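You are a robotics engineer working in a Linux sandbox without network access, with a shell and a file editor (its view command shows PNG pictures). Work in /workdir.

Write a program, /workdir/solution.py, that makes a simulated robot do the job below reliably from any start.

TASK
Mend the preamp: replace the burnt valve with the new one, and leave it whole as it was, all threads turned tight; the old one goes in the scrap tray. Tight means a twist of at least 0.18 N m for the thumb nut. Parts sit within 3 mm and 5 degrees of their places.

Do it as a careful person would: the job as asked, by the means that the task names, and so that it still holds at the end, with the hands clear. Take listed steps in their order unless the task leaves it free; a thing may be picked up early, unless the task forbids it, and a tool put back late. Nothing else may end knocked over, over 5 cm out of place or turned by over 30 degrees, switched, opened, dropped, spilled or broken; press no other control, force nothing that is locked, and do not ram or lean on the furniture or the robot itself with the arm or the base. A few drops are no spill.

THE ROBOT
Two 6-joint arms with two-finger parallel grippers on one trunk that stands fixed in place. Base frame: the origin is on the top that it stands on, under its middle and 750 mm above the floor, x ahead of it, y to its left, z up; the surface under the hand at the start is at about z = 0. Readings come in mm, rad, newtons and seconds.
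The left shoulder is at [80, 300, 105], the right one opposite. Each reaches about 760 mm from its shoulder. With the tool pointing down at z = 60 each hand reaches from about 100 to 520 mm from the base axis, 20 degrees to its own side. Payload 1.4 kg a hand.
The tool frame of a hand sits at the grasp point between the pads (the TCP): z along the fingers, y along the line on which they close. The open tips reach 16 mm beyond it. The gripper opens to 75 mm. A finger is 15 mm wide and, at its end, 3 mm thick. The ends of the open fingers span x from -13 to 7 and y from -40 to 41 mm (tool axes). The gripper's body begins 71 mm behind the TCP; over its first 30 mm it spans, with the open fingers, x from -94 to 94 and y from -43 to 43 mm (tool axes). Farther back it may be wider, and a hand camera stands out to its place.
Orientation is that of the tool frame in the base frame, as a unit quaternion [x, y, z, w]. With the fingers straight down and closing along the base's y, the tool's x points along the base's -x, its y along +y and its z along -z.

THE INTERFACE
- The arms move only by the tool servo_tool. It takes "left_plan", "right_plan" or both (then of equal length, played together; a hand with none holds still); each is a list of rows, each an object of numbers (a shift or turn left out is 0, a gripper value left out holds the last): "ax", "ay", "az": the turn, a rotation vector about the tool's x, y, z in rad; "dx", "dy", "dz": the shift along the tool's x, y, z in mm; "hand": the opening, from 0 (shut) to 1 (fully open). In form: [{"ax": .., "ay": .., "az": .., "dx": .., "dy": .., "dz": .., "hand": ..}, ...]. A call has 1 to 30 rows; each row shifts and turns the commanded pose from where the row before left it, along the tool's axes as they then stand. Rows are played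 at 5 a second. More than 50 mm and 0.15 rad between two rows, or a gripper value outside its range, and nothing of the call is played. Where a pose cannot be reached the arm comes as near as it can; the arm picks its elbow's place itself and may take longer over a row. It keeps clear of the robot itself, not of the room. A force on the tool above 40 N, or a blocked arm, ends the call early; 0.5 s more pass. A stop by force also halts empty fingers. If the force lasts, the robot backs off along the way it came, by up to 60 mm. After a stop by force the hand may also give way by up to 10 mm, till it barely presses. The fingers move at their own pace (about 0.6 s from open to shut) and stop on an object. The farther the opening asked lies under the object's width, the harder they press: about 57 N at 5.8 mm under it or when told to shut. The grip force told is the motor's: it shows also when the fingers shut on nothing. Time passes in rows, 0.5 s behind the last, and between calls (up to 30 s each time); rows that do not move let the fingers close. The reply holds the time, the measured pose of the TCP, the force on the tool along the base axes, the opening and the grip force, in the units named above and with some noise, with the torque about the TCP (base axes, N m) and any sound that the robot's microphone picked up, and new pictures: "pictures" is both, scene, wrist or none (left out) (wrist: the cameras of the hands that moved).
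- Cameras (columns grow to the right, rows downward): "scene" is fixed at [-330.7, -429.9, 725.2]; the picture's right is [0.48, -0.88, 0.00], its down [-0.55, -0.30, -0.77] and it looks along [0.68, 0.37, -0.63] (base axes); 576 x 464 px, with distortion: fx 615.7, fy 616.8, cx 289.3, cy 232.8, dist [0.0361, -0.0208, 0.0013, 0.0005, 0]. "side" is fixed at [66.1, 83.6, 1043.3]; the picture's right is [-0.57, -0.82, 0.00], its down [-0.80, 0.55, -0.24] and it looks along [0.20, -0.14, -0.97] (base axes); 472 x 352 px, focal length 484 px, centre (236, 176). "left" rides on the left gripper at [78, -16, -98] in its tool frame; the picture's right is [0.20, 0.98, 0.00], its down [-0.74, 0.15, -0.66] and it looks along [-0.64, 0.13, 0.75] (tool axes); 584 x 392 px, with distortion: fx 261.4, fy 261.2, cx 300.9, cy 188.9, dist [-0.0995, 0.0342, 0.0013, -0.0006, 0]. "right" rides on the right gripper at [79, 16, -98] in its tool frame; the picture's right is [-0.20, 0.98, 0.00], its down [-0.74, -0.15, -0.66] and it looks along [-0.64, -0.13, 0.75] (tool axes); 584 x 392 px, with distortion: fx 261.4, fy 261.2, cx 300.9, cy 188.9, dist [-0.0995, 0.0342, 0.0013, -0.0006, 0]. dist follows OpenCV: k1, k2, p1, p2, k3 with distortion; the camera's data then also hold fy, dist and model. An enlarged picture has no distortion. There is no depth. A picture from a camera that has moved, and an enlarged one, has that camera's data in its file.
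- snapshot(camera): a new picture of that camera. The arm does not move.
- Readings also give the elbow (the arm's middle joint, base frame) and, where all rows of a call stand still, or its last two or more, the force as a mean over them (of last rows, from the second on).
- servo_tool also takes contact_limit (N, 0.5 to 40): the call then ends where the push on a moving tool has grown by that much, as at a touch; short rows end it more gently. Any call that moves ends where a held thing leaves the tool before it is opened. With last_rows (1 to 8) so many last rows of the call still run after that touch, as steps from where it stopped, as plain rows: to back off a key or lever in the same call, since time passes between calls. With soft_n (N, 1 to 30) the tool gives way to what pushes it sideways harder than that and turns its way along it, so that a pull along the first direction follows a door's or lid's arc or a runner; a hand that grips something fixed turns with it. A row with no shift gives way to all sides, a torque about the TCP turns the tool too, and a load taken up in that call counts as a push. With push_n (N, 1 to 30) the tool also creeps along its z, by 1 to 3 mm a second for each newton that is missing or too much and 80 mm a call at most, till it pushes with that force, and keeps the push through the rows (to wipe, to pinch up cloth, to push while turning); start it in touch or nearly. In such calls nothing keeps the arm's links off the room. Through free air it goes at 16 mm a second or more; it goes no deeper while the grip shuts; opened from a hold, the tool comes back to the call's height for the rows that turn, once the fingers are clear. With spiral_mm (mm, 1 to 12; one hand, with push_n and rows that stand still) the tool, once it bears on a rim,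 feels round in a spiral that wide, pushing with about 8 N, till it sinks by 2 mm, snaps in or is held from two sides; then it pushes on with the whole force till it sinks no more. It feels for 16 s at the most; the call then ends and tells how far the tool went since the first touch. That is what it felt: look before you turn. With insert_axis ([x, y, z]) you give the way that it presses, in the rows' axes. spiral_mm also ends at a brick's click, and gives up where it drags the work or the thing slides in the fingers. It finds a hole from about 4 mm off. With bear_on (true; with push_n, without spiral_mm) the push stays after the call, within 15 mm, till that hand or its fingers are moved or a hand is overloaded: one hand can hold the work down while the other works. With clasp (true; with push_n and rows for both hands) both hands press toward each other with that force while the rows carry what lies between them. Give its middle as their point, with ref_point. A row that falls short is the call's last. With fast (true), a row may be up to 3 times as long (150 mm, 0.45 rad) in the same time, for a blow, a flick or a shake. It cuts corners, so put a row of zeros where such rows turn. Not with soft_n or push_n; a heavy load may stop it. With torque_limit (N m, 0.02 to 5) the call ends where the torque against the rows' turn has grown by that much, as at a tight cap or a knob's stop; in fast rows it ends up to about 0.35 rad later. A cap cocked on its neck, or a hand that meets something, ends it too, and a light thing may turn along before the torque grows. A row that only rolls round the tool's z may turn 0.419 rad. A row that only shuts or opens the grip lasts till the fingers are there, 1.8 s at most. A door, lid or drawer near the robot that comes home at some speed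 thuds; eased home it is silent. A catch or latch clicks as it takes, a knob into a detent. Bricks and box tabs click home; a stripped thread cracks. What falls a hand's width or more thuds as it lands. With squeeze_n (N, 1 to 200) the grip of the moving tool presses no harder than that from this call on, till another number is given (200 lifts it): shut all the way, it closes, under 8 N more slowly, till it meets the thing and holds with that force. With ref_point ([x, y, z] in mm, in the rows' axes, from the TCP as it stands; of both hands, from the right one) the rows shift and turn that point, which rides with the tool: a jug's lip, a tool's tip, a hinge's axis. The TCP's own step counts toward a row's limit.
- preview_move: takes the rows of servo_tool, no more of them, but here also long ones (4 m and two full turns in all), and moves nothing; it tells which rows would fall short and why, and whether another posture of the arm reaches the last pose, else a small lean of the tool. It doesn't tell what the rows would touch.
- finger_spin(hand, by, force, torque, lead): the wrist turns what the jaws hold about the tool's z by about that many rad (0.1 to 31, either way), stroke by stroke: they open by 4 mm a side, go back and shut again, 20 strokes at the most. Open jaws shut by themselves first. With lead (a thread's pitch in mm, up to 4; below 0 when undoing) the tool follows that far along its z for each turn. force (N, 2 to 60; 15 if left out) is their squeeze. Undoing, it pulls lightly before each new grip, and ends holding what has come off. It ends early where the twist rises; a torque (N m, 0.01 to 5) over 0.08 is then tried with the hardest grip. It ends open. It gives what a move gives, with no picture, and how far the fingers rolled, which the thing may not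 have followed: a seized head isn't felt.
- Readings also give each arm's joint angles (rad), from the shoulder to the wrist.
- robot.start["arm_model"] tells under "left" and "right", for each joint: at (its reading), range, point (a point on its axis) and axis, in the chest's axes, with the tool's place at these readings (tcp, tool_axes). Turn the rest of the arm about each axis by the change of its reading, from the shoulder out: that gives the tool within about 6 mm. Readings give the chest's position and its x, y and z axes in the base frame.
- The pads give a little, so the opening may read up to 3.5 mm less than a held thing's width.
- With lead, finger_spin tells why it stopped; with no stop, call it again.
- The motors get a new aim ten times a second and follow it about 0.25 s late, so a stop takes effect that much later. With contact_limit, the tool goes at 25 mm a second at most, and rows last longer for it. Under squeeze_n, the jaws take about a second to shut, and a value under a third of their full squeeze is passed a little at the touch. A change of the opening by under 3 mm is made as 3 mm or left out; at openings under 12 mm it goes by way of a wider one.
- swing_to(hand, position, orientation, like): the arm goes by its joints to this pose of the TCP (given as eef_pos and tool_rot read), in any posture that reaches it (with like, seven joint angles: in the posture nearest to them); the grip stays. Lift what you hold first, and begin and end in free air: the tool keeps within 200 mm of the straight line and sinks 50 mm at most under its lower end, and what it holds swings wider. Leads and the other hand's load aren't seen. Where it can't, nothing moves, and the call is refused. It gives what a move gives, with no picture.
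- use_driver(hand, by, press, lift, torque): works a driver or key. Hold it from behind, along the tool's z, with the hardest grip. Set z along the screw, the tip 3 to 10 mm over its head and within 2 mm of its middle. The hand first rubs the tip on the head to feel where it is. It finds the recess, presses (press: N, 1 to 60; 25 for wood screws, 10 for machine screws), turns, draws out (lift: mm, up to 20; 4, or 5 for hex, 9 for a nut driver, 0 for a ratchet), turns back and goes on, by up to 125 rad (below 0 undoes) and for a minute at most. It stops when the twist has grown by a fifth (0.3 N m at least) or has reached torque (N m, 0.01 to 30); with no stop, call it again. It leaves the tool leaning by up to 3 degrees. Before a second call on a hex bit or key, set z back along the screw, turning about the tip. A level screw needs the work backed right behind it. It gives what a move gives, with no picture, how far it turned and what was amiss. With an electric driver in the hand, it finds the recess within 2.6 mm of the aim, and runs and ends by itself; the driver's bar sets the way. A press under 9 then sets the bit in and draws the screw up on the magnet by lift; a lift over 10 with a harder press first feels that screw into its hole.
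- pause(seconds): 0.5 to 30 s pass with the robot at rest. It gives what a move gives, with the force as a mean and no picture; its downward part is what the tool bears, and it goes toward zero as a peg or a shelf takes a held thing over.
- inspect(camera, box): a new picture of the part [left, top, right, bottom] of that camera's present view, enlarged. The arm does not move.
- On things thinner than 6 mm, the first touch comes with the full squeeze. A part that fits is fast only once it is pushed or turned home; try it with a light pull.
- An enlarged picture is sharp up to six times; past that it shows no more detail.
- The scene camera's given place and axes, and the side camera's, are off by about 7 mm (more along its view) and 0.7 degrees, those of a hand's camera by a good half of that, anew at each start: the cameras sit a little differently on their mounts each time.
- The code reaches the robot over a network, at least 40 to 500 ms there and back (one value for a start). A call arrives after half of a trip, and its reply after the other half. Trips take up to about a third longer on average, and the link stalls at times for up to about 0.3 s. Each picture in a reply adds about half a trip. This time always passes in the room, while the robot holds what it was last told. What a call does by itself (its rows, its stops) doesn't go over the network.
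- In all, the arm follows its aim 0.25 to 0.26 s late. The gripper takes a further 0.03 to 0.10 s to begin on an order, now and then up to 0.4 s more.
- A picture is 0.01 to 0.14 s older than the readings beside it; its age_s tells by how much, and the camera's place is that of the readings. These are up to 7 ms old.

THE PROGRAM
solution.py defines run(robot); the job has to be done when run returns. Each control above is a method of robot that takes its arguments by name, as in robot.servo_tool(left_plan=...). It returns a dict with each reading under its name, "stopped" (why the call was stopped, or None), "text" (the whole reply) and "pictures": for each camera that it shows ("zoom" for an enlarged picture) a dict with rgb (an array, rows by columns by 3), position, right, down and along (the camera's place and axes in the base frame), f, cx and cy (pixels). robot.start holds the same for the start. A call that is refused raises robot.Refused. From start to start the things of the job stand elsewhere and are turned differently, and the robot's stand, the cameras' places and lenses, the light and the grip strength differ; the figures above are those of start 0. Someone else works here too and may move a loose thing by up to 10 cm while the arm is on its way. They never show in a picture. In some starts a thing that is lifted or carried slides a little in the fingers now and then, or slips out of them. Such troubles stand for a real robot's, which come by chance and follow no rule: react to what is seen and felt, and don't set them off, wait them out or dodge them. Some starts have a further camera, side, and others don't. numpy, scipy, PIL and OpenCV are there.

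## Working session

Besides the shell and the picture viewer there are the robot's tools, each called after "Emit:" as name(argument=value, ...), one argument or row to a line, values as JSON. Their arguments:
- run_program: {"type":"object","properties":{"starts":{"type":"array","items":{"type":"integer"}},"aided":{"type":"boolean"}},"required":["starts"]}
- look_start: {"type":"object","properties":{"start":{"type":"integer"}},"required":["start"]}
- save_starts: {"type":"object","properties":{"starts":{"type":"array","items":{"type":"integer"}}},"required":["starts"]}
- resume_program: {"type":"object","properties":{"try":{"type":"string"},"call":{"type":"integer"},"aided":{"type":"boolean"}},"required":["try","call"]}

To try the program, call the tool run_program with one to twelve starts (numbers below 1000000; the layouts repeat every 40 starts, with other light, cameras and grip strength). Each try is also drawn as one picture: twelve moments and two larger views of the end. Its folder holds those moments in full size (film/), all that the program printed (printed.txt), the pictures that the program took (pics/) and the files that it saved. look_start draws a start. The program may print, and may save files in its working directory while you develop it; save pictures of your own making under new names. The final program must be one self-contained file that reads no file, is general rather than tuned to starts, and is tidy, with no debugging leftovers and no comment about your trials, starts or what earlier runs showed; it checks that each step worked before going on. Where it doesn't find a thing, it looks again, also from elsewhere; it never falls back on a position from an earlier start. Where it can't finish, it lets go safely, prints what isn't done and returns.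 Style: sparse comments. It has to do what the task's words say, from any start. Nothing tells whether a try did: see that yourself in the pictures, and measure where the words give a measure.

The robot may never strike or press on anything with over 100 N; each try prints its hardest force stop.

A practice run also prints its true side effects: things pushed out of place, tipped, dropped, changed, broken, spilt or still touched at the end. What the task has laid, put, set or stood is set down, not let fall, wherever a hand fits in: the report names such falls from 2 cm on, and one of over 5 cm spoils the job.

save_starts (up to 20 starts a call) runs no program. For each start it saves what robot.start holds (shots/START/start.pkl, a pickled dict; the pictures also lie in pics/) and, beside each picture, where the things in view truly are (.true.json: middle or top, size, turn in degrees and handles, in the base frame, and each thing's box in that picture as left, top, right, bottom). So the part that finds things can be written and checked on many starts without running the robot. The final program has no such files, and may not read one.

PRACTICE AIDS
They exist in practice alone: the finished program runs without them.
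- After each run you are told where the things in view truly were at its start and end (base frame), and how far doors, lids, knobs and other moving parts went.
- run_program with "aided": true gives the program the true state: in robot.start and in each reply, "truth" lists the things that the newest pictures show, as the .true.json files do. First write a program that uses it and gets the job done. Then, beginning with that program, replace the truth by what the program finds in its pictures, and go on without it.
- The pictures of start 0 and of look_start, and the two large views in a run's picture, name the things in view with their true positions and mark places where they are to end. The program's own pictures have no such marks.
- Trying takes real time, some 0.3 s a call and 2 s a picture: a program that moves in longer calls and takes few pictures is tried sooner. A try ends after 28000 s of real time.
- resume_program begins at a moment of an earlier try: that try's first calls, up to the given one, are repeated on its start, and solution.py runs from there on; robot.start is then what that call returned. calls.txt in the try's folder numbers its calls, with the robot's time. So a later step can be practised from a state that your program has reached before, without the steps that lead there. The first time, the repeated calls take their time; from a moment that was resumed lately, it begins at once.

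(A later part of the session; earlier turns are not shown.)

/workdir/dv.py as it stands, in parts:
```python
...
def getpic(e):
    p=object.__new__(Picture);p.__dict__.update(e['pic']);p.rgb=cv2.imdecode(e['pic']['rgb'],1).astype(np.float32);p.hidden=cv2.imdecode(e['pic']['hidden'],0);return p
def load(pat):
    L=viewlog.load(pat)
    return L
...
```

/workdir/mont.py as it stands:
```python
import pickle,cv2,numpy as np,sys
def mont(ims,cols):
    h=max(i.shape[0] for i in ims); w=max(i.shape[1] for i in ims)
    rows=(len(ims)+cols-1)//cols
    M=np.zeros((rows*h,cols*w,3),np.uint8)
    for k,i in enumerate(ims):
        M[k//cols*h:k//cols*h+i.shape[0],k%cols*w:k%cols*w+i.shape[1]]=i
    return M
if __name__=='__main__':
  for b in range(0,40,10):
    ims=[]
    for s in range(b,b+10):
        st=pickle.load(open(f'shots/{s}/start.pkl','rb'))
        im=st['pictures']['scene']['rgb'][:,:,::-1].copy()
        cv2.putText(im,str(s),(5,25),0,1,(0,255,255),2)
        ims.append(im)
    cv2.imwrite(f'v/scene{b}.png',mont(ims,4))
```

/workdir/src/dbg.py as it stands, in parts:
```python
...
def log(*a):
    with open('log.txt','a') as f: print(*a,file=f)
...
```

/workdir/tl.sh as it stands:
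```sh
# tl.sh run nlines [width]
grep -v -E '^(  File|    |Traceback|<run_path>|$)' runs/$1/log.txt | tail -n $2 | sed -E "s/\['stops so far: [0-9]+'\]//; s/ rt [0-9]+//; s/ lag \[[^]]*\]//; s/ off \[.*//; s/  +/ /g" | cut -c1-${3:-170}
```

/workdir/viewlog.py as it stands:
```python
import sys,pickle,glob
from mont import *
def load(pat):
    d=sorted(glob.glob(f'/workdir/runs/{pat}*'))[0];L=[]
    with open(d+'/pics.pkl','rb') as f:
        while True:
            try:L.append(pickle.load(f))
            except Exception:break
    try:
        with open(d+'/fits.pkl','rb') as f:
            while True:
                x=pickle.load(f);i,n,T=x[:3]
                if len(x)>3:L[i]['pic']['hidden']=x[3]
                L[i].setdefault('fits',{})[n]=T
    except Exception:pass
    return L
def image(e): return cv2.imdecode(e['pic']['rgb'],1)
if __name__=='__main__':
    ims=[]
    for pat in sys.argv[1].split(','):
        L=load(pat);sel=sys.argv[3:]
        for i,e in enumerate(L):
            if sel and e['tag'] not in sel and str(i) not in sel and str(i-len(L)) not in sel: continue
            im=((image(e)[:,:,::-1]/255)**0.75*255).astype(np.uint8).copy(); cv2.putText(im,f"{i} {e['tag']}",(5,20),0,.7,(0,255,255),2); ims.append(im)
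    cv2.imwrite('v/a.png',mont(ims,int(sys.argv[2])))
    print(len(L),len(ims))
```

```bash
cd /workdir; f(){ awk -v a="CHECK $2" -v b="CHECK $3" '$0~a{f=1} $0~b{f=0} f' runs/$1/log.txt | sed -E "s/\['stops so far: [0-9]+'\]//; s/ rt [0-9]+//; s/ lag \[[^]]*\]//; s/ off \[.*//; s/  +/ /g" | cut -c1-${4:-150}; }; f 014_start22 plugged caged | tail -22; echo; f 014_start8 plugged caged | tail -22; echo;  f 014_start22 caged tight1 | grep -v twist | head -50
```

```text
see preamp right 66 1.00 39 [ 263.23 -148.07 -0. ] -75.84 tool in it [-42.67 0.26 100.39]
in hand cage 67 10 1.00 61 [-1.53 0.39 45.13] axis [-5.96 -0.34]
align [-1.25 -0.13 -0.74] [-0.01 0.14 0.01]
 231 right=1 t 466.8 [ 254. -110.2 100.5] F [-0.2 0.4 -1.5] T [ 0. -0.01 -0.01] w 55.7 36.3 
 232 right=12 t 470.0 [ 253.2 -107.3 100.4] F [ 0.3 1.2 -1.8] T [-0.03 0. -0.01] w 55.7 36.5 
 233 right=12 t 473.2 [ 252.9 -106.9 100.9] F [-0.5 -0.9 -1.6] T [ 0.02 -0.02 -0.01] w 55.7 35.9 
 234 right=12 t 476.4 [ 253.7 -107.3 101.7] F [ 0.7 -0.1 -2.3] T [-0.02 -0.01 0.03] w 55.7 36.4 
see preamp right 68 1.00 41 [ 263.54 -147.32 -0. ] -75.88 tool in it [-40.92 0.43 101.02]
in hand cage 69 10 1.00 61 [-1.54 0.42 45.14] axis [-5.97 -0.38]
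align [ 0.67 0.09 -0.11] [ 0.09 -0.06 0.11]
 237 right=6 t 479.4 [ 251.8 -107. 92.7] F [ 0.3 1.2 -0.2] T [-0.07 0.01 0. ] w 55.7 37.0 
feel 0 [-0.48 -1.98 -3.96]
 238 right=8 t 481.7 [ 253.8 -107.8 89.6] F [-1.2 0.3 -3.1] T [-0.05 0. -0.01] w 55.7 36.1 
feel 1 [ 0.82 -0.29 -7. ]
 239 right=6 t 483.7 [ 253.6 -107.2 82.8] F [0. 0.6 7.7] T [0.07 0.02 0.02] w 55.7 36.5 
see preamp right 70 1.00 42 [ 263.36 -147.17 0. ] -75.80 tool in it [-41.73 0.19 83.94]
cage at [-40.38 -0.29 38.8 ]
 241 right=1 t 485.4 [ 252.6 -106.7 84. ] F [-0.5 -0.3 2.5] T [-0.03 0.02 -0.02] w 55.7 36.2 
 242 right=1 squee=200 t 487.2 [ 252.4 -106.4 84.4] F [ 0.1 -0.4 -0.8] T [ 0.04 0.01 -0.02] w 74.8 0.1 
 243 right=8 t 489.6 [ 255. -106.8 149.2] F [-0.1 -1.1 -0.6] T [ 0.01 -0.02 -0.01] w 74.8 0.1 
see preamp right 71 1.00 79 [ 259.08 -146.95 -0. ] -75.77 tool in it [-39.1 2.52 149.38]
measure cage 71 1.00 88 [-38.2 0.3 39.07] [-0.65 0.11 -0.01]

 240 right=6 t 446.1 [ 283.3 -109.7 149.4] F [ 1.1 1.5 -0.7] T [ 0.02 0.02 -0.07] w 55.7 35.8 
see preamp right 70 1.00 38 [ 285.92 -150.34 -0. ] -88.32 tool in it [-39.56 -0.14 146.86]
 242 right=8 t 448.6 [ 285.2 -111. 111.1] F [ 1.3 1.6 -0.8] T [-0.01 0.01 0.03] w 55.7 35.6 
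see preamp right 71 1.00 39 [ 286.22 -150.02 -0. ] -88.33 tool in it [-39.46 1.03 111.45]
in hand cage 72 10 0.96 80 [-0.49 0.37 55.15] axis [-7.05 -0.27]
align [1.28 0.84 0.3 ] [ 0.18 -0.26 0.1 ]
 245 right=1 t 449.9 [ 286.2 -109.3 111.3] F [ 0.6 0.8 -1.2] T [-0.03 -0.05 0.02] w 55.7 35.9 
 246 right=12 t 452.9 [ 285.8 -108.8 111. ] F [ 0. -0.7 -2. ] T [ 0.01 -0.02 0.03] w 55.7 36.4 
 247 right=12 t 455.9 [ 285.1 -109.7 111.1] F [-1.1 -0.9 -1.5] T [ 0.01 0.02 -0.03] w 55.7 35.6 
see preamp right 73 1.00 39 [ 286.23 -149.79 0. ] -88.04 tool in it [-40.19 0.13 110.88]
in hand cage 74 10 0.95 79 [-0.49 0.35 55.17] axis [-7.06 -0.16]
align [ 0.45 -0.19 -0.29] [ 0.04 -0.16 -0.46]
 250 right=6 t 458.2 [ 285.4 -109.7 100.4] F [ 0.1 0.7 -0.7] T [-0.02 0. 0.02] w 55.7 35.7 
feel 0 [ 0.24 0.16 -6.24]
 251 right=6 t 460.0 [ 284.6 -108.5 92.5] F [0.3 0.2 6.5] T [ 0.2 0.03 -0.03] w 55.7 36.3 
see preamp right 75 1.00 40 [ 286.13 -149.49 0. ] -87.93 tool in it [-41.59 0.21 92.98]
cage at [-41.47 -0.07 37.81]
 253 right=1 t 461.0 [ 284.8 -107.9 93. ] F [-0.3 -1. 1. ] T [ 0.1 0.01 -0.05] w 55.7 35.8 
 254 right=1 squee=200 t 462.0 [ 284.8 -107.9 93. ] F [ 0.3 1.1 -0.4] T [-0.02 0.02 -0.01] w 74.6 0.1 
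 255 right=7 t 464.0 [ 287. -107.6 149. ] F [-1.9 -2.7 -2. ] T [ 0.02 -0.05 0.01] w 74.6 0.0 
see preamp right 76 0.99 77 [ 283.14 -148.4 0. ] -87.90 tool in it [-39.63 2.64 148.8 ]
measure cage 76 1.00 80 [-39.99 0.63 38.04] [ 0.01 1.2 -0.22]

CHECK caged call 244
choose [0. 8.3 9. 0.3 9.2]
travel right [136.43 27.87 52.34] height 162 gap 19
 245 right=12 t 494.1 [134.9 27.9 55. ] F [-0.9 0.4 0.5] T [-0.02 0.06 -0.02] w 43.7 0.0 
see thumb nut right 72 0.71 46 [134.96 28.98 1.3 ] 77.09 tool in it [-1.06 -0.2 53.7 ]
 247 right=1 t 495.6 [134.9 28.1 55.3] F [-0.7 -2. -0.8] T [ 0. -0.03 0. ] w 43.7 0.2 
 248 right=5 t 497.3 [134.8 28.6 20.5] F [ 1.4 -0.9 0.4] T [-0.05 -0.02 -0.01] w 43.7 0.0 
see thumb nut right 73 0.75 49 [134.72 28.11 3. ] 77.09 tool in it [ 0.5 0.03 17.46]
 250 right=12 t 501.0 [135.5 27.9 21.9] F [ 0.5 0.1 -0.9] T [-0.01 -0.05 0.03] w 43.7 0.1 
 251 right=1 squee=200 t 502.7 [136.2 27.7 21.9] F [-0.2 -0.7 0.6] T [ 0.02 0. -0.01] w 25.8 51.8 
in hand thumb nut 74 10 0.85 33 [-0.14 -0.35 18.48] axis [-0.31 -0.04]
 253 right=4 t 504.7 [135.7 28.5 39. ] F [ 0. 0.2 -1.9] T [ 0.01 -0.02 -0.04] w 25.8 51.9 
range [-34.78 165.22] 0.7
travel right [234.49 -48.74 162.48] height 159 gap 15
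 254 right=17 t 509.3 [234. -49.2 161.1] F [ 0.3 1. -0.1] T [-0.03 0.01 -0.04] w 25.8 51.7 
poor 0.61 107
scan ['0.62/108', '0.62/108', '0.38/76']
see preamp right 75 0.62 108 [ 259.08 -146.95 -0. ] -75.77 tool in it [-100.94 -0.26 161.14]
TROUBLE Missing('the preamp is not to be seen')
 256 right=1 t 511.3 [234. -49.2 161.1] F [ 1.7 1.6 -0.1] T [-0.03 -0.02 0. ] w 25.8 52.2 
 257 right=1 t 512.2 [233.8 -49.7 163.6] F [-0.8 -0.9 -1.2] T [-0.04 -0.03 -0.02] w 25.8 52.4 
vantage [ 215. -100. 165.] 32.224315694045345 0.5414365930025135
travel right [ 215. -100. 165.] height 164 gap 17
 258 right=20 t 517.7 [ 216.1 -100.7 165.1] F [0.9 1.3 0.9] T [-0.01 0.02 0.04] w 25.8 51.9 
scan ['0.62/179', '0.34/99', '0.33/95', '0.35/97', '0.39/94', '0.35/121']
seek preamp right 76 False False
vantage [ 145. -140. 165.] 22.02052561151985 0.6213037215404311
travel right [ 145. -140. 165.] height 165 gap 32
 260 right=6 t 523.4 [ 144.4 -140. 164.8] F [0.5 0.6 0.5] T [0.02 0.02 0. ] w 25.8 52.3 
scan ['0.78/209', '0.49/127', '0.46/114', '0.43/115', '0.38/99', '0.36/92']
seek preamp right 77 [ 269.47 -146.53 -0. ] -75.46330760180676
range [-36.24 163.76] 0.7
travel right [244.35 -48.47 162.48] height 161 gap 16
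 262 right=22 t 531.7 [244.3 -46.9 163.1] F [ 0.1 0.7 -1.3] T [ 0.01 -0.02 -0.01] w 25.8 52.2 
see preamp right 78 0.85 105 [ 265.38 -147.83 -0. ] -75.43 tool in it [-102.88 0.5 162.1 ]
in hand thumb nut 79 40 0.78 32 [-1.61 -0.12 20.76] axis [ 0.04 -0.2 ]
 265 right=4 t 534.6 [241.2 -50.6 151.3] F [2. 0.9 0. ] T [-0.04 0. 0. ] w 25.8 52.3 
see preamp right 80 0.83 109 [ 263.94 -145.41 -0. ] -75.08 tool in it [-98.63 2.47 151.56]
in hand thumb nut 81 10 0.80 33 [-1.54 -0.07 20.62] axis [-0.5 0.01]
align [-1.86 0.8 -1.07] [-0.09 0.2 -0.41]
 268 right=1 t 536.6 [238.9 -48.5 152.3] F [-0.1 -1.8 -2.4] T [ 0. 0.01 -0.03] w 25.8 51.7 
 269 right=12 t 539.8 [239.3 -47.8 152.6] F [ 0.9 -0.2 -0.7] T [ 0. 0. -0.02] w 25.8 51.8 
see preamp right 82 0.82 103 [ 263.97 -144.69 0. ] -74.98 tool in it [-100.59 1.18 152.66]
in hand thumb nut 83 10 0.78 32 [-1.54 -0.13 20.62] axis [-0.51 -0.02]
align [ 0.38 -0.2 0.04] [-0.2 -0.17 -0.1 ]
 272 right=6 t 542.8 [239.6 -47.7 144. ] F [-0.5 0.2 1.8] T [-0.01 0.01 0.02] w 25.8 51.3 
feel 0 [-0.4 0.02 -4.62]
 273 right=3 t 544.2 [238.4 -47.4 143.8] F [-0.5 2. 7.6] T [-0.01 0.06 0.02] w 25.8 51.8 
see preamp right 84 0.83 104 [ 263.91 -145.2 0. ] -75.07 tool in it [-100.32 1.05 144.03]
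nut at [-101.05 -0.15 123.39]
```

```bash
cd /workdir; cat ov.py | head -40; ls runs/014_start22/pics | sed -n '1,6p;60,100p' | tr '\n' ' '; python3 ov.py 2 1.3 014_start22:70,71 014_start8:75,76
```

```text
"""ov.py cols scale run:idx,idx run:idx ... -> v/a.png with the logged fits drawn"""
from dv import *
ims=[];cols=int(sys.argv[1]);sc=float(sys.argv[2])
for a in sys.argv[3:]:
    r,ids=a.split(':');L=load(r)
    for i in ids.split(','):
        e=L[int(i)];pic=getpic(e);im=cv2.resize(((pic.rgb[:,:,::-1]/255)**.7*255).astype(np.uint8),None,fx=sc,fy=sc,interpolation=cv2.INTER_CUBIC if sc>1 else cv2.INTER_AREA)
        for n,(T,rows) in e.get('fits',{}).items():
            if rows is not None: im=draw(pic,lambda eye:rows,T,sc,im)
        cv2.putText(im,f"{r[4:]}:{int(i)%len(L)}",(5,16),0,.5,(0,255,255),1);ims.append(im)
cv2.imwrite('v/a.png',mont(ims,cols))
000_left.json 000_left.png 000_right.json 000_right.png 000_scene.json 000_scene.png 155_right.png 156_right.json 156_right.png 159_right.json 159_right.png 161_right.json 161_right.png 167_right.json 167_right.png 170_right.json 170_right.png 171_zoom.json 171_zoom.png 173_right.json 173_right.png 176_right.json 176_right.png 179_zoom.json 179_zoom.png 185_zoom.json 185_zoom.png 187_right.json 187_right.png 188_zoom.json 188_zoom.png 196_right.json 196_right.png 199_left.json 199_left.png 200_zoom.json 200_zoom.png 202_left.json 202_left.png 206_left.json 206_left.png 210_zoom.json 210_zoom.png 212_zoom.json 212_zoom.png 214_left.json 214_left.png 
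```

View /workdir/v/a.png

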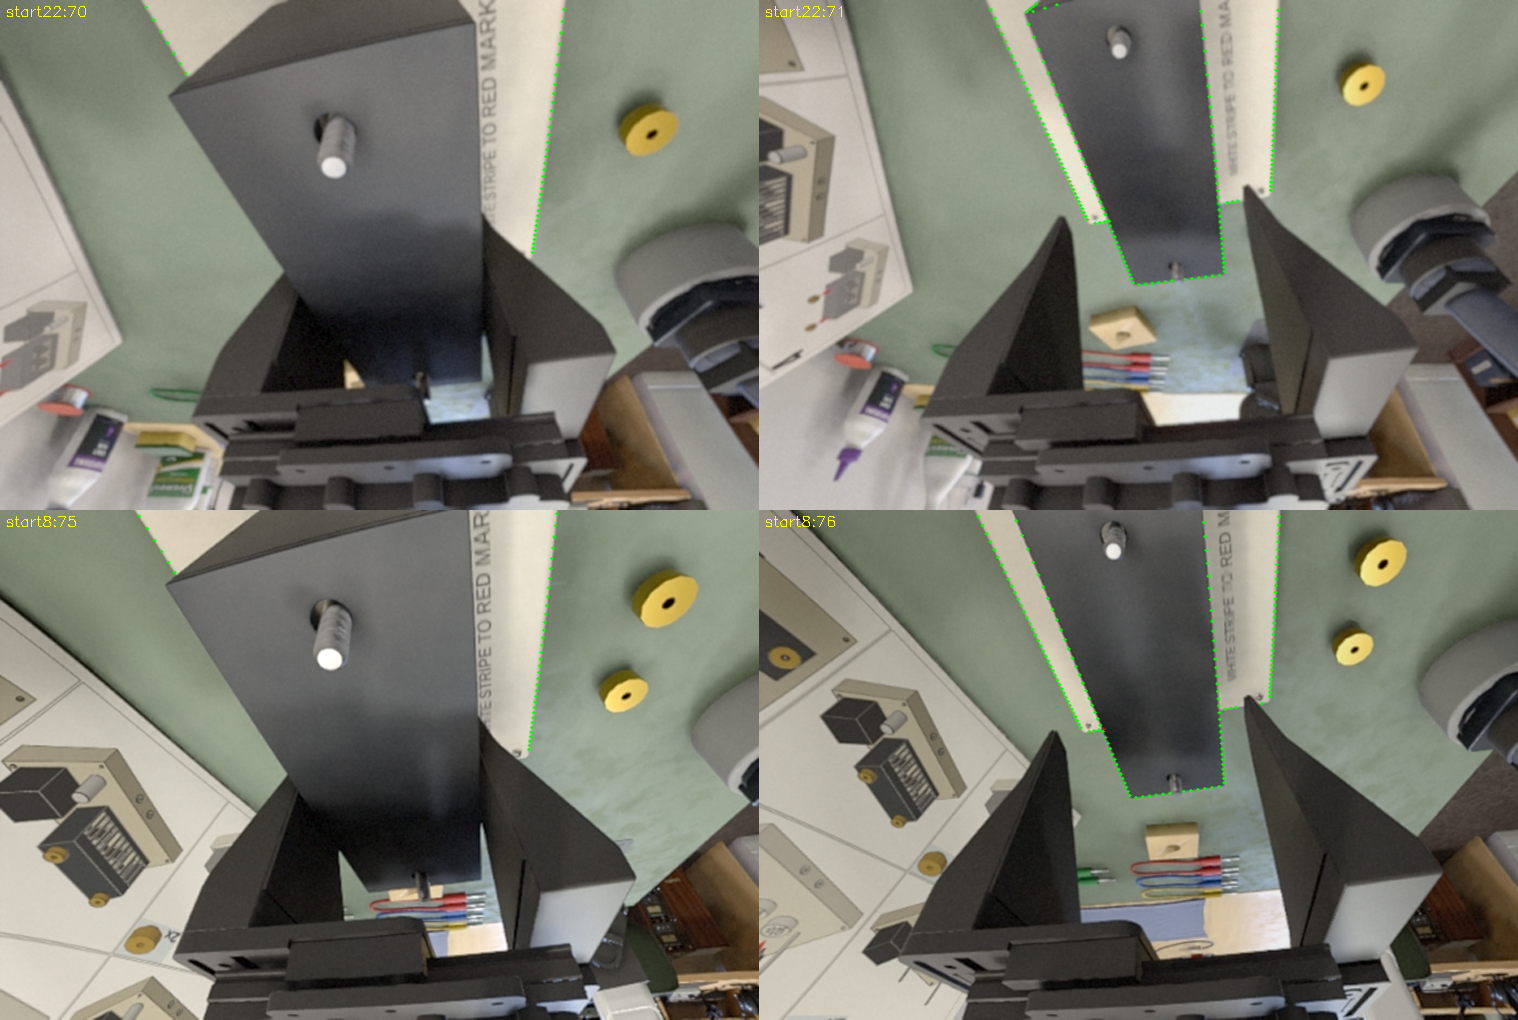

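```bash
cd /workdir; grep -E '^(see|seek) preamp' runs/014_start22/log.txt | awk '{print $3,$4}' | tr '\n' ';'; python3 - <<'E'
from dv import *
L=load('014_start22')
ims=[]
for i in (31,32,46,48,50,56):
    e=L[i];pic=getpic(e);im=cv2.resize(((pic.rgb[:,:,::-1]/255)**.8*255).astype(np.uint8),None,fx=1.3,fy=1.3,interpolation=cv2.INTER_CUBIC)
    cv2.putText(im,str(i),(5,16),0,.5,(0,255,255),1);ims.append(im)
cv2.imwrite('v/a.png',mont(ims,2))
E
```

```text
right 2;right 6;right 7;right 8;right 9;right 10;right 14;right 15;right 16;right 17;right 18;right 22;right 23;right 26;right 30;right 32;right 33;left 45;left 46;left 48;left 50;left 53;left 54;left 56;right 61;right 62;right 63;right 65;right 66;right 68;right 70;right 71;right 75;right 76;right 77;right 78;right 80;right 82;right 84;right 85;right 86;right 90;right 92;right 94;right 96;right 98;right 99;right 100;right 101;right 102;right 103;right 104;
```

View /workdir/v/a.png

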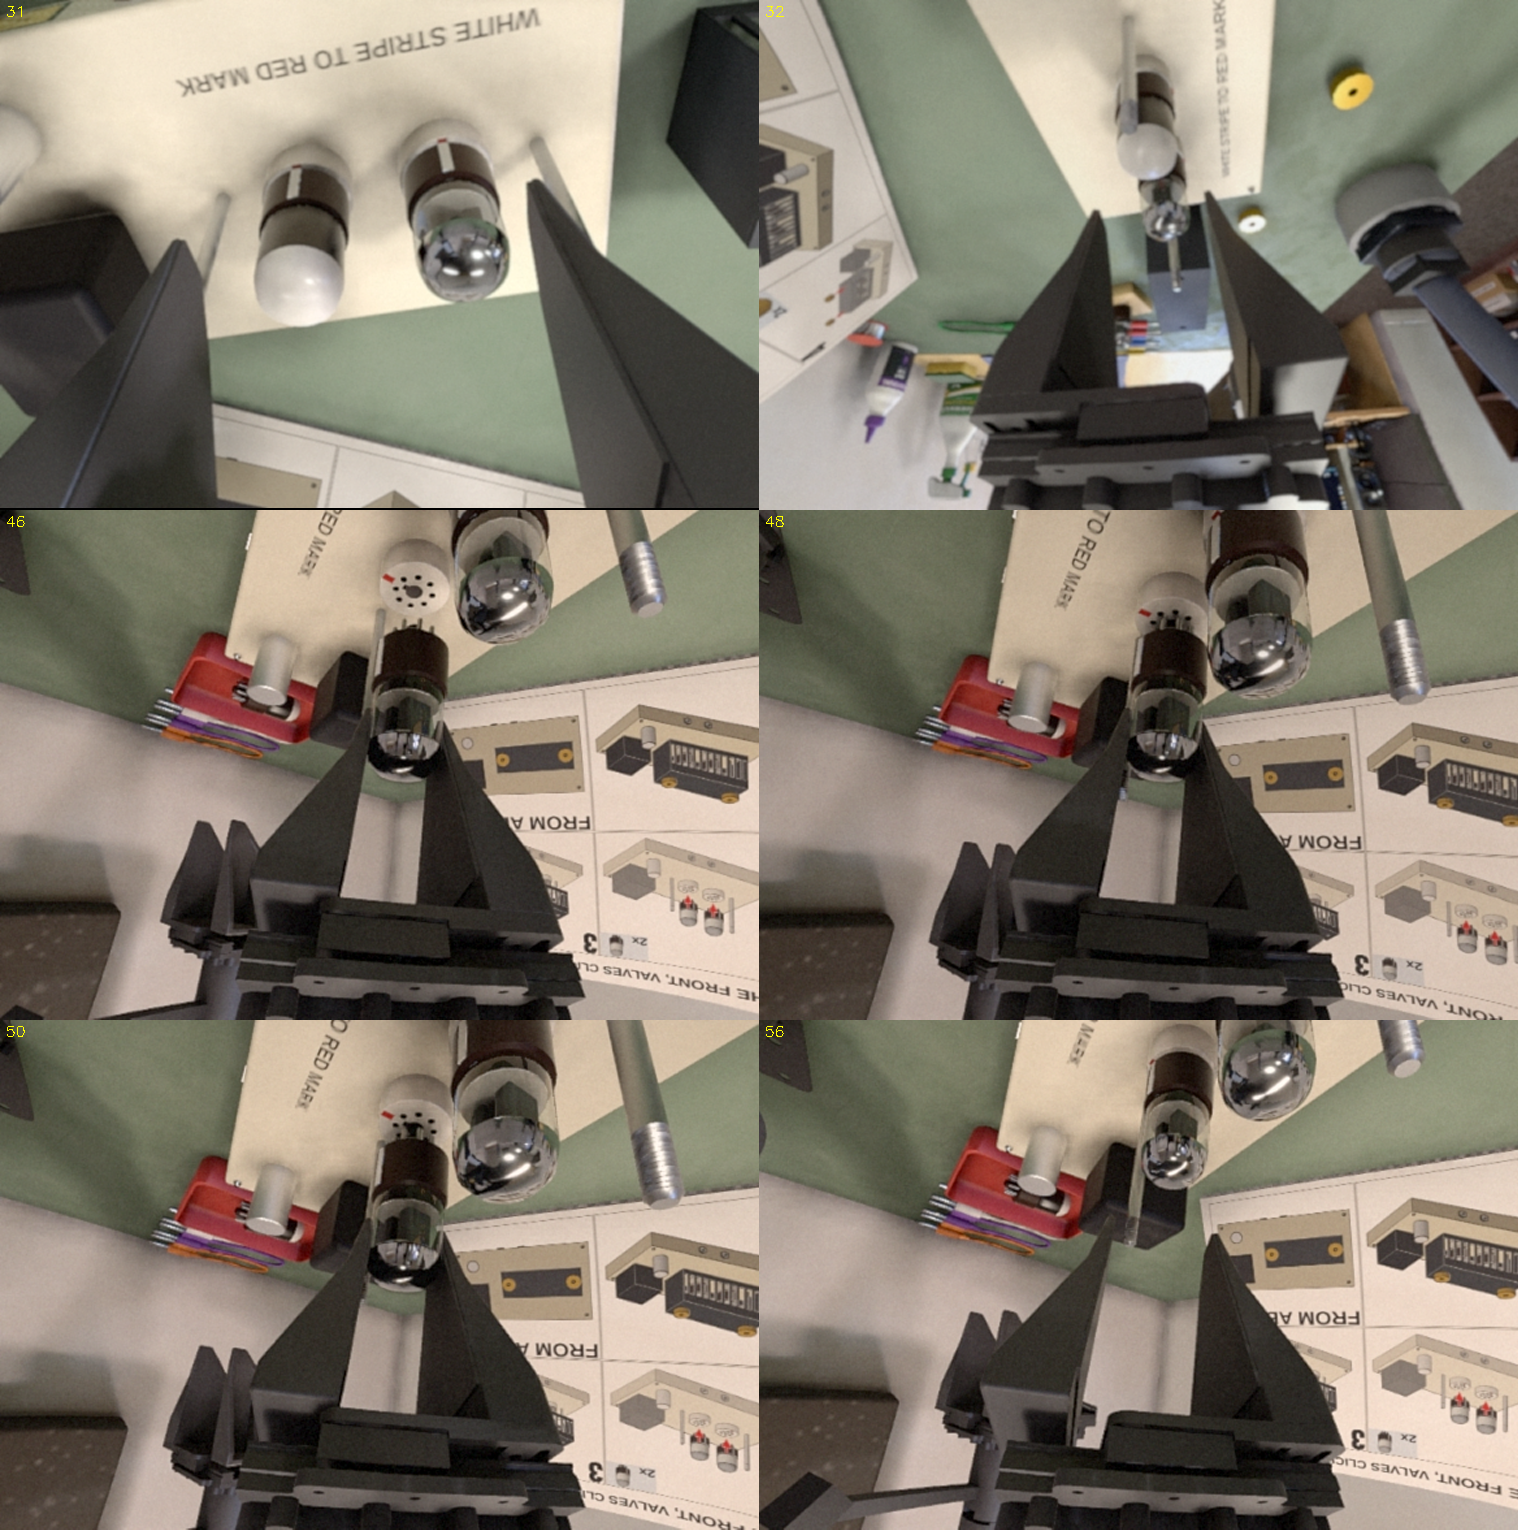

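```bash
cd /workdir; cat > sg.sh <<'E'
# sg.sh run fromCheck toCheck [width]
awk -v a="CHECK $2" -v b="CHECK $3" '$0~a{f=1} $0~b{f=0} f' runs/$1/log.txt | grep -v -E '^(  File|    |Traceback|<run_path>|$)' | sed -E "s/\['stops so far: [0-9]+'\]//; s/ rt [0-9]+//; s/ lag \[[^]]*\]//; s/ off \[.*//; s/  +/ /g" | cut -c1-${4:-150}
E
sh sg.sh 014_start22 started1 tight1 220| grep -v twist | head -14;echo; sh sg.sh 014_start22 tight1 tight0 | grep -E '^(align|feel|nut at|stroke|measure|in hand)|stopped' | head -50
```

```text
CHECK started1 call 274
range [-35.18 164.82] 0.7
 275 right=13 squee=15 fast=True torqu=0.2 t 548.4 [235.8 -48.2 142.8] F [ 0. -0.2 2.1] T [-0.01 -0.02 0.01] w 26.0 17.8 
stroke 0 5.6 [-101. -2.17 142.83] yaw -35
 276 right=1 t 549.3 [236.6 -47.3 142.4] F [-1.1 -1.4 -0.4] T [0.03 0.03 0.02] w 26.0 17.5 
 277 right=13 fast=True t 552.9 [239.6 -46.9 139.6] F [0.7 2. 0.6] T [ 0. 0.01 -0.05] w 44.1 0.1 ['heard: thud']
see preamp right 85 0.83 106 [ 265.42 -146.92 -0. ] -75.20 tool in it [-101.79 1.09 137.59]
measure thumb nut 85 0.03 2 [-101. 0. 119.64] [0. 0. 0.]
 279 right=1 t 554.5 [238.6 -50.9 137.3] F [0.6 1.1 0.1] T [-0.02 -0.03 0.02] w 44.1 0.0 
 280 right=13 squee=15 fast=True torqu=0.2 t 558.4 [239.9 -49.6 138.9] F [ 0.3 -2.3 -0.9] T [ 0.01 -0.01 0.04] w 0.0 39.5 stopped in row 4 (right hand): the held thing left the tool; the commanded pose is now the measure
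stroke 1 5.1 [-100.58 0.2 138.92] yaw 131
CHECK down1 call 280
 281 right=1 t 559.4 [239.4 -49.3 138.9] F [ 0.6 0.3 -0.3] T [-0.02 0.03 -0.05] w 0.0 40.0 
 282 right=1 squee=200 t 560.3 [239.4 -49.3 138.9] F [ 1.3 0.1 -0.8] T [ 0.03 -0.05 0.02] w 0.0 39.3 

in hand thumb nut 89 40 0.70 28 [-0.13 -0.32 18.93] axis [-0.29 -0.17]
in hand thumb nut 91 40 0.78 31 [ 0.28 -0.39 18.11] axis [-0.35 -0.21]
in hand thumb nut 93 10 0.79 31 [ 0.36 -0.46 17.92] axis [-0.08 -0.1 ]
align [-0.79 1.48 0.24] [-0.17 -0.19 -0.5 ]
in hand thumb nut 95 10 0.77 30 [ 0.29 -0.38 18.01] axis [ 0.06 -0.04]
align [ 0.82 0.37 -0.21] [ 0.09 -0.21 0.17]
in hand thumb nut 97 10 0.82 32 [ 0.41 -0.48 17.92] axis [ 0.05 -0.15]
align [-0.36 -0.02 0.6 ] [0.16 0.06 0.23]
feel 0 [-0.6 0.94 -6.3 ]
nut at [ 22.1 0.26 121.5 ]
stroke 0 5.6 [ 20.04 -1.11 138.08] yaw -57
measure thumb nut 99 0.92 60 [ 20.99 0.26 119.28] [-0.21 -0. -0. ]
stroke 1 4.7 [ 20.9 -0.66 136.16] yaw -57
measure thumb nut 100 0.98 64 [ 21. 0.2 118.67] [-0.21 0.02 -0. ]
stroke 2 4.1 [ 20.97 -0.38 135.98] yaw -58
measure thumb nut 101 0.95 62 [ 20.99 0.23 118.25] [-0.26 0.07 -0. ]
stroke 3 3.7 [ 19.16 -0.53 136.22] yaw -58
measure thumb nut 102 0.94 61 [ 21.01 0.28 117.84] [-0.31 0.14 -0. ]
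stroke 4 3.3 [ 21.46 0.05 135.44] yaw -58
measure thumb nut 103 0.92 60 [ 21.05 0.23 117.25] [-0.19 0.15 -0. ]
 399 right=13 squee=15 fast=True torqu=0.2 t 726.1 [ 264.6 -170. 134.4] F [-1. 1.5 0.3] T [-0.07 0.09 -0.05] w 25.8 13.3 stopped in row 12 (right hand
stroke 5 2.7 [ 21.73 0.79 134.41] yaw -19
measure thumb nut 104 0.77 50 [ 20.79 -0.44 114.21] [ 0.35 -0.24 -0. ]
```

```bash
cd /workdir; sh sg.sh 014_start8 caged zzz 200| grep -E '^(align|feel|nut at|stroke|measure|in hand|CHECK|TROUBLE|poor|scan|twist|height|see thumb)|stopped' | head -120
```

```text
CHECK caged call 256
see thumb nut right 77 0.80 52 [135.25 -44.75 1.33] 73.93 tool in it [-2.41 1.02 53.47]
see thumb nut right 78 0.80 51 [134.01 -45.3 1.97] 73.93 tool in it [ 0.89 -0.84 18.29]
in hand thumb nut 79 40 0.72 29 [ 0.3 -0.44 18.46] axis [ 0.01 -0.03]
in hand thumb nut 81 40 0.63 26 [-0.01 -0.41 18.89] axis [ 0.35 -0.21]
in hand thumb nut 83 40 0.71 29 [-0.58 -0.22 19.81] axis [-0.36 -0.27]
align [ 1.3 0.3 -1.61] [ 0.35 0.35 -0.04]
in hand thumb nut 85 40 0.63 26 [-0.91 -0.11 20.32] axis [-0.14 -0.19]
align [ 0.08 -0.79 0.36] [-0.31 -0.12 0.08]
in hand thumb nut 87 40 0.71 29 [-0.98 -0.11 20.46] axis [-0.34 -0.23]
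align [-0.48 1.31 -0.83] [ 0.25 0.03 -0.31]
in hand thumb nut 89 40 0.57 23 [-0.84 -0.15 20.23] axis [-0.15 -0.1 ]
align [ 0.09 -0.9 -0.11] [-0.15 -0.18 0.11]
feel 0 [ 0.99 0.37 -4.99]
nut at [-100.73 -0.58 118.55]
CHECK started1 call 294
stroke 0 5.6 [-101.73 -1.03 138.26] yaw -41
measure thumb nut 91 0.65 42 [-100.72 -0.12 118.6 ] [ 0.13 0.24 -0. ]
stroke 1 4.6 [-100.92 -0.4 136.17] yaw -41
measure thumb nut 92 0.71 46 [-100.78 -0.11 117.95] [ 0.01 0.2 -0. ]
stroke 2 3.5 [-101.81 -1.62 136.65] yaw -41
measure thumb nut 93 0.69 45 [-100.83 -0.12 117.27] [0.16 0.18 0. ]
stroke 3 2.7 [-101.79 -1.67 136.24] yaw -41
measure thumb nut 94 0.75 49 [-100.75 -0.1 116.83] [ 0.03 0.23 -0. ]
stroke 4 2.3 [-101.96 -1.02 134.56] yaw -41
measure thumb nut 95 0.71 46 [-100.77 -0.13 116.32] [ 0.01 0.2 -0. ]
 320 right=13 squee=15 fast=True torqu=0.2 t 576.0 [279.4 -48.2 134.9] F [-1.7 0. 0. ] T [-0.14 -0.02 -0.06] w 25.7 13.9 stopped in row 12 (right hand): the torque grew by the amount asked; the comman
stroke 5 1.8 [-101.8 -0.38 134.88] yaw 13
CHECK down1 call 320
twist 1 0.3 0.04 lag 0.22
twist 2 0.4 0.06 lag 0.36
twist 3 1.0 0.07 lag 0.43
twist 4 1.7 0.07 lag 0.47
twist 5 2.6 0.16 lag 0.48
twist 6 3.6 0.11 lag 0.50
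twist 7 4.6 0.11 lag 0.48
twist 8 5.3 0.12 lag 0.52
twist 9 6.3 0.14 lag 0.54
twist 10 7.7 0.18 lag 0.46
twist 11 8.7 0.14 lag 0.47
twist 12 9.3 0.09 lag 0.52
twist 13 10.3 0.12 lag 0.53
twist 14 11.5 0.17 lag 0.49
twist 15 12.5 0.12 lag 0.50
twist 16 13.4 0.12 lag 0.53
twist 17 14.6 0.13 lag 0.49
twist 18 15.4 0.13 lag 0.52
twist 19 16.5 0.13 lag 0.49
twist 20 17.3 0.13 lag 0.53
twist 21 18.1 0.15 lag 0.57
twist 22 19.5 0.15 lag 0.50
twist 23 20.1 0.14 lag 0.56
twist 24 21.3 0.2 lag 0.52
twist 25 22.2 0.19 lag 0.55
twist 26 23.4 0.27 lag 0.52
twist 27 24.2 0.14 lag 0.54
twist 28 25.1 0.22 lag 0.56
twist 29 26.1 0.27 lag 0.58
twist 30 26.8 0.2 lag 0.61
twist 31 27.8 0.33 lag 0.62
twist 32 28.9 0.28 lag 0.61
twist 33 29.5 0.23 lag 0.67
twist 34 30.7 0.29 lag 0.63
twist 35 31.4 0.23 lag 0.68
twist 36 32.6 0.3 lag 0.65
twist 37 33.4 0.28 lag 0.68
twist 38 34.4 0.27 lag 0.68
twist 39 35.3 0.3 lag 0.70
twist 40 36.3 0.3 lag 0.71
twist 41 37.3 0.25 lag 0.70
twist 42 38.3 0.29 lag 0.71
twist 43 39.1 0.35 lag 0.74
twist 44 39.9 0.42 lag 0.78
twist 45 40.6 0.5 lag 0.82
twist 46 41.1 0.54 lag 0.91
poor 0.73 253
scan ['0.56/210']
height 2.3161015163705088
CHECK tight1 call 372
see thumb nut right 97 0.92 59 [ 131.44 -107.76 0.23] 68.89 tool in it [-2.28 -5.18 54.88]
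see thumb nut right 98 0.67 43 [ 130.63 -107.71 0.33] 68.89 tool in it [-2.3 -2.31 20.31]
in hand thumb nut 99 10 0.79 31 [-0.24 -0.28 18.81] axis [-0.17 -0.09]
in hand thumb nut 101 10 0.79 31 [-0.05 -0.34 18.49] axis [-0.25 0. ]
poor 0.68 239
scan ['0.68/239', '0.37/127', '0.36/118']
TROUBLE Missing('the preamp is not to be seen')
scan ['0.78/299', '0.38/133', '0.26/97', '0.36/115', '0.40/126', '0.28/85']
in hand thumb nut 105 10 0.97 38 [-0.32 -0.41 19.56] axis [-2.46 -0.03]
poor 0.57 201
scan ['0.57/201', '0.33/102', '0.43/147']
TROUBLE Missing('the preamp is not to be seen')
scan ['0.81/305', '0.36/126', '0.26/97', '0.34/109', '0.39/113', '0.29/85']
in hand thumb nut 109 10 1.00 38 [-0.46 -0.43 19.72] axis [-2.83 0.05]
poor 0.73 245
scan ['0.73/245', '0.35/108']
TROUBLE Missing('the preamp is not to be seen')
scan ['0.79/299', '0.37/129', '0.26/99', '0.34/110', '0.40/117', '0.31/94']
in hand thumb nut 113 10 1.00 38 [-0.47 -0.44 19.73] axis [-2.93 0.13]
poor 0.73 254
scan ['0.72/252', '0.37/128']
TROUBLE Missing('the preamp is not to be seen')
scan ['0.80/303', '0.37/130', '0.25/96', '0.36/119', '0.28/84', '0.42/122']
poor 0.74 258
scan ['0.74/260', '0.47/164']
in hand thumb nut 117 10 0.93 37 [ 0.32 -0.48 21.6 ] axis [-2.37 0.3 ]
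poor 0.70 245
scan ['0.57/201', '0.33/116', '0.36/118', '0.38/108']
TROUBLE Missing('the preamp is not to be seen')
```

```bash
cd /workdir; grep -n -E 'TROUBLE|stopped in|SLIP' runs/014_start5/log.txt | cut -c1-60; sh sg.sh 014_start5 caged zzz 200| grep -E '^(align|feel|nut at|CHECK|TROUBLE|poor|scan|height|see thumb|range)|stopped' | head -40;  sh sg.sh 014_start5 down1 zzz 160| grep -E '^(twist)' | awk '{printf "%s %s %s %s; ",$2,$3,$4,$6}'; echo; sh sg.sh 014_start5 tight1 zzz 260 | tail -40
```

```text
377:  276 right=17 t 501.9 rt 1185 [  92.3 -123.1  152.1] F 
379:TROUBLE Slipped('a thing slipped out of the fingers')
380:SLIP thumb nut [  92.01 -122.33  131.95]
501:  363 right=27 squee=15 torqu=0.2 t 669.3 rt 1494 [222.6
504:  364 right=1 t 670.0 rt 1496 [224.6 -45.2 130.8] F [1.4
505:TROUBLE Trouble('the right arm is stopped on its way')
512:  369 right=9 t 685.8 rt 1518 [323.9 -83.4 112.8] F [-0.
513:TROUBLE Trouble('the right arm is stopped on its way')
519:  373 right=20 t 696.3 rt 1531 [330.  -80.9 122.9] F [-0
520:TROUBLE Trouble('the right arm is stopped on its way')
526:  377 right=21 t 706.8 rt 1546 [330.8 -80.9 126.5] F [-1
527:TROUBLE Trouble('the right arm is stopped on its way')
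CHECK caged call 265
see thumb nut right 79 0.86 55 [ 88.48 -122.07 2.85] 80.33 tool in it [ 0.42 -0.93 49.55]
see thumb nut right 80 0.67 43 [ 87.74 -122.26 2.65] 80.33 tool in it [ 0.63 -0.26 18.83]
range [-32.89 167.11] 0.7
 276 right=17 t 501.9 [ 92.3 -123.1 152.1] F [-0.5 -0.5 -1.3] T [ 0.05 -0.02 -0.02] w 0.0 42.3 stopped in row 5 (right hand): the held thing left the tool; the commanded pose is now the measured one [
TROUBLE Slipped('a thing slipped out of the fingers')
scan ['0.77/49', '0.26/17', '0.11/7', '0.86/57', '0.22/14', '0.00/0']
see thumb nut right 83 0.76 28 [136.17 27.92 1.95] 82.85 tool in it [ 1.39 -4.58 52.24]
see thumb nut right 84 0.80 33 [134.58 26.96 2.24] 82.85 tool in it [ 0.1 -1.05 18.17]
range [-32.89 167.11] 0.7
align [ 0.1 1.34 -0.26] [-0.12 0.29 -0.18]
align [-0.37 -0.01 -0.77] [ 0.05 -0.07 -0.16]
feel 0 [ 0.6 0.71 -5.98]
nut at [-99.85 0.39 120.19]
CHECK started1 call 307
range [-32.98 167.02] 0.7
 363 right=27 squee=15 torqu=0.2 t 669.3 [222.6 -48.3 131.5] F [0.7 0.9 0.5] T [ 0.22 0.28 -0.18] w 22.0 8.2 stopped in row 18 (right hand): the torque grew by the amount asked; the commanded pose is 
CHECK down1 call 363
 364 right=1 t 670.0 [224.6 -45.2 130.8] F [1.4 2.7 0.8] T [ 0.02 0.04 -0.04] w 11.6 0.9 stopped in row 1 (right hand): the held thing left the tool; the commanded pose is now the measured one ['stopp
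TROUBLE Trouble('the right arm is stopped on its way')
range [-32.69 167.31] 0.7
 369 right=9 t 685.8 [323.9 -83.4 112.8] F [-0.2 -0.5 0.4] T [-0.01 0.04 -0.04] w 48.1 0.1 stopped in row 9 (right hand): the force on the tool passed its limit at 45 N (the readings are from after th
TROUBLE Trouble('the right arm is stopped on its way')
range [-32.69 167.31] 0.7
 373 right=20 t 696.3 [330. -80.9 122.9] F [-0.7 -1. 0.4] T [ 0.03 0.07 -0.05] w 61.6 0.0 stopped in row 20 (right hand): the force on the tool passed its limit at 49 N (the readings are from after th
TROUBLE Trouble('the right arm is stopped on its way')
range [-32.69 167.31] 0.7
 377 right=21 t 706.8 [330.8 -80.9 126.5] F [-1.7 -0.4 1.1] T [ 0.01 0.07 -0.02] w 70.9 0.0 stopped in row 21 (right hand): the force on the tool passed its limit at 46 N (the readings are from after 
TROUBLE Trouble('the right arm is stopped on its way')
```

```bash
cd /workdir; sed -n '368,400p;494,513p' runs/014_start5/log.txt | sed -E "s/\['stops so far: [0-9]+'\]//; s/ rt [0-9]+//; s/ lag \[[^]]*\]//; s/ off \[.*//; s/  +/ /g" | cut -c1-190; python3 ov.py 2 1.2 014_start5:80,81,82,83
```

```text
 269 right=5 t 490.7 [ 88.1 -121.7 21.5] F [ 0.9 -0.4 0.6] T [-0.01 -0.03 -0.02] w 43.8 0.0 
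see thumb nut right 80 0.67 43 [ 87.74 -122.26 2.65] 80.33 tool in it [ 0.63 -0.26 18.83]
 271 right=12 t 493.9 [ 88.8 -122.1 22.4] F [-0.3 -0.2 -0.7] T [ 0. -0.01 -0.01] w 43.8 0.1 
 272 right=12 t 496.9 [ 88. -122.9 22.6] F [ 0.1 -0.2 0.1] T [0. 0.02 0.04] w 43.8 0.1 
 273 right=1 squee=200 t 498.5 [ 88.3 -122.6 22.7] F [ 0.8 -0.4 0.2] T [-0.01 -0.03 0.02] w 25.7 55.2 
in hand thumb nut 81 10 0.83 34 [-0.02 -0.27 20.12] axis [-0.39 -0.44]
 275 right=4 t 500.1 [ 89. -122.8 43.6] F [ 0.9 -0.2 -2. ] T [ 0. -0.02 0.02] w 25.7 55.1 
range [-32.89 167.11] 0.7
travel right [216.54 -57.62 164.12] height 154 gap 15
 276 right=17 t 501.9 [ 92.3 -123.1 152.1] F [-0.5 -0.5 -1.3] T [ 0.05 -0.02 -0.02] w 0.0 42.3 stopped in row 5 (right hand): the held thing left the tool; the commanded pose is now the meas
 277 secon=1 t 503.5 [ 92.4 -122.6 152.1] F [0.4 0.2 0.5] T [0.03 0.02 0.04] w 0.0 42.1 
TROUBLE Slipped('a thing slipped out of the fingers')
SLIP thumb nut [ 92.01 -122.33 131.95]
 278 right=1 t 504.3 [ 92.4 -122.6 152.1] F [ 0.1 -0.3 -0.1] T [-0.02 0. 0.01] w 0.0 42.7 
 279 right=1 squee=200 t 505.3 [ 92.6 -123.1 151.6] F [0.1 0. 0.4] T [0.01 0.02 0.02] w 44.5 0.0 
 280 right=1 t 506.1 [ 92.5 -123.9 155.3] F [-0.5 -0.9 -0.8] T [ 0. -0.01 -0.03] w 44.5 0.0 
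 TRUTH []
vantage [ 110. -140. 165.] 92.62556216112759 0.7209957752647108
travel right [ 110. -140. 165.] height 160 gap 37
 282 right=4 t 508.3 [ 110. -141.5 165.2] F [ 0.5 -0.1 2.3] T [-0.01 0.01 -0.03] w 44.5 0.1 
scan ['0.77/49', '0.26/17', '0.11/7', '0.86/57', '0.22/14', '0.00/0']
seek thumb nut right 82 [138.95 28.49 1.4 ] 82.84606717790554
choose [ 2.9 14.2 7.8 11.3 8. ]
travel right [138.95 28.49 53.5 ] height 109 gap 21
 284 right=11 t 511.5 [140.9 28.7 54.2] F [-0.3 -2.2 -1.3] T [0. 0.03 0.02] w 44.5 0.0 
see thumb nut right 83 0.76 28 [136.17 27.92 1.95] 82.85 tool in it [ 1.39 -4.58 52.24]
 286 right=1 t 512.5 [136.6 28. 54.5] F [ 0.7 -1.1 -0.2] T [-0.03 0.03 0.03] w 44.5 0.2 
 287 right=5 t 514.1 [135.6 26.9 20.4] F [-0.1 -0.1 0.7] T [-0.05 0.01 0. ] w 44.5 0.0 
see thumb nut right 84 0.80 33 [134.58 26.96 2.24] 82.85 tool in it [ 0.1 -1.05 18.17]
 289 right=12 t 517.4 [134.2 25.6 19.6] F [0.1 0.1 0.1] T [-0.02 0. 0.02] w 44.5 0.0 
 290 right=12 t 520.4 [133.6 27.1 21.7] F [ 0. 0.9 -0.3] T [ 0. -0.02 0.02] w 44.5 0.1 
 291 right=1 squee=200 t 521.9 [134.2 27. 21.7] F [-0.7 0.8 0.5] T [-0.02 0.01 0.01] w 25.4 54.8 
in hand thumb nut 85 40 0.77 30 [ 0.12 -0.3 17.78] axis [ 0.26 -0.41]
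 358 right=27 squee=15 torqu=0.2 t 656.4 [216.7 -59.7 131.8] F [ 0.6 -0.4 2.6] T [-0.01 -0.01 0.1 ] w 25.7 11.4 
stroke 10 0.0 [-99.34 1.41 131.84] yaw -31
 359 right=1 t 657.2 [214.8 -59.1 132.2] F [ 1.4 -1.1 -0.8] T [ 0.09 -0.04 0.11] w 25.7 11.0 
 360 right=13 fast=True t 660.6 [214.6 -55.9 133.8] F [0.6 1.9 0.6] T [ 0. 0. -0.02] w 43.8 0.0 
see preamp right 103 0.90 129 [ 219.81 -158.74 -0. ] -87.43 tool in it [-103. -0.67 133.71]
measure thumb nut 103 0.65 42 [-100.56 -0.07 113.64] [-0.07 0.42 -0. ]
 362 right=1 t 661.9 [214.6 -58.2 132.1] F [0.2 1.1 1.2] T [-0.03 0. -0.05] w 43.8 0.0 
 363 right=27 squee=15 torqu=0.2 t 669.3 [222.6 -48.3 131.5] F [0.7 0.9 0.5] T [ 0.22 0.28 -0.18] w 22.0 8.2 stopped in row 18 (right hand): the torque grew by the amount asked; the commande
stroke 11 0.0 [-110.24 7.7 131.46] yaw 54
CHECK down1 call 363
 364 right=1 t 670.0 [224.6 -45.2 130.8] F [1.4 2.7 0.8] T [ 0.02 0.04 -0.04] w 11.6 0.9 stopped in row 1 (right hand): the held thing left the tool; the commanded pose is now the measured o
TROUBLE Trouble('the right arm is stopped on its way')
 365 right=1 t 670.8 [226.5 -43.3 130.7] F [-1.1 -0.6 0.2] T [ 0. -0.03 -0.02] w 0.0 0.0 
 366 right=1 squee=200 t 672.0 [226.7 -42.9 130.6] F [0.4 0.4 0. ] T [ 0.04 -0.01 0.01] w 43.7 0.0 
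 367 right=4 t 673.4 [226.5 -43.3 156.2] F [-0.3 -1.3 -0.6] T [ 0.01 -0.01 0.01] w 43.7 0.1 
range [-32.69 167.31] 0.7
travel right [313.81 -80.03 30.36] height 200 gap 23
 368 right=30 t 683.5 [304.8 -76.5 201.2] F [-0.2 0.7 0.6] T [0.01 0.02 0.03] w 43.7 0.1 
 369 right=9 t 685.8 [323.9 -83.4 112.8] F [-0.2 -0.5 0.4] T [-0.01 0.04 -0.04] w 48.1 0.1 stopped in row 9 (right hand): the force on the tool passed its limit at 45 N (the readings are fro
TROUBLE Trouble('the right arm is stopped on its way')
```

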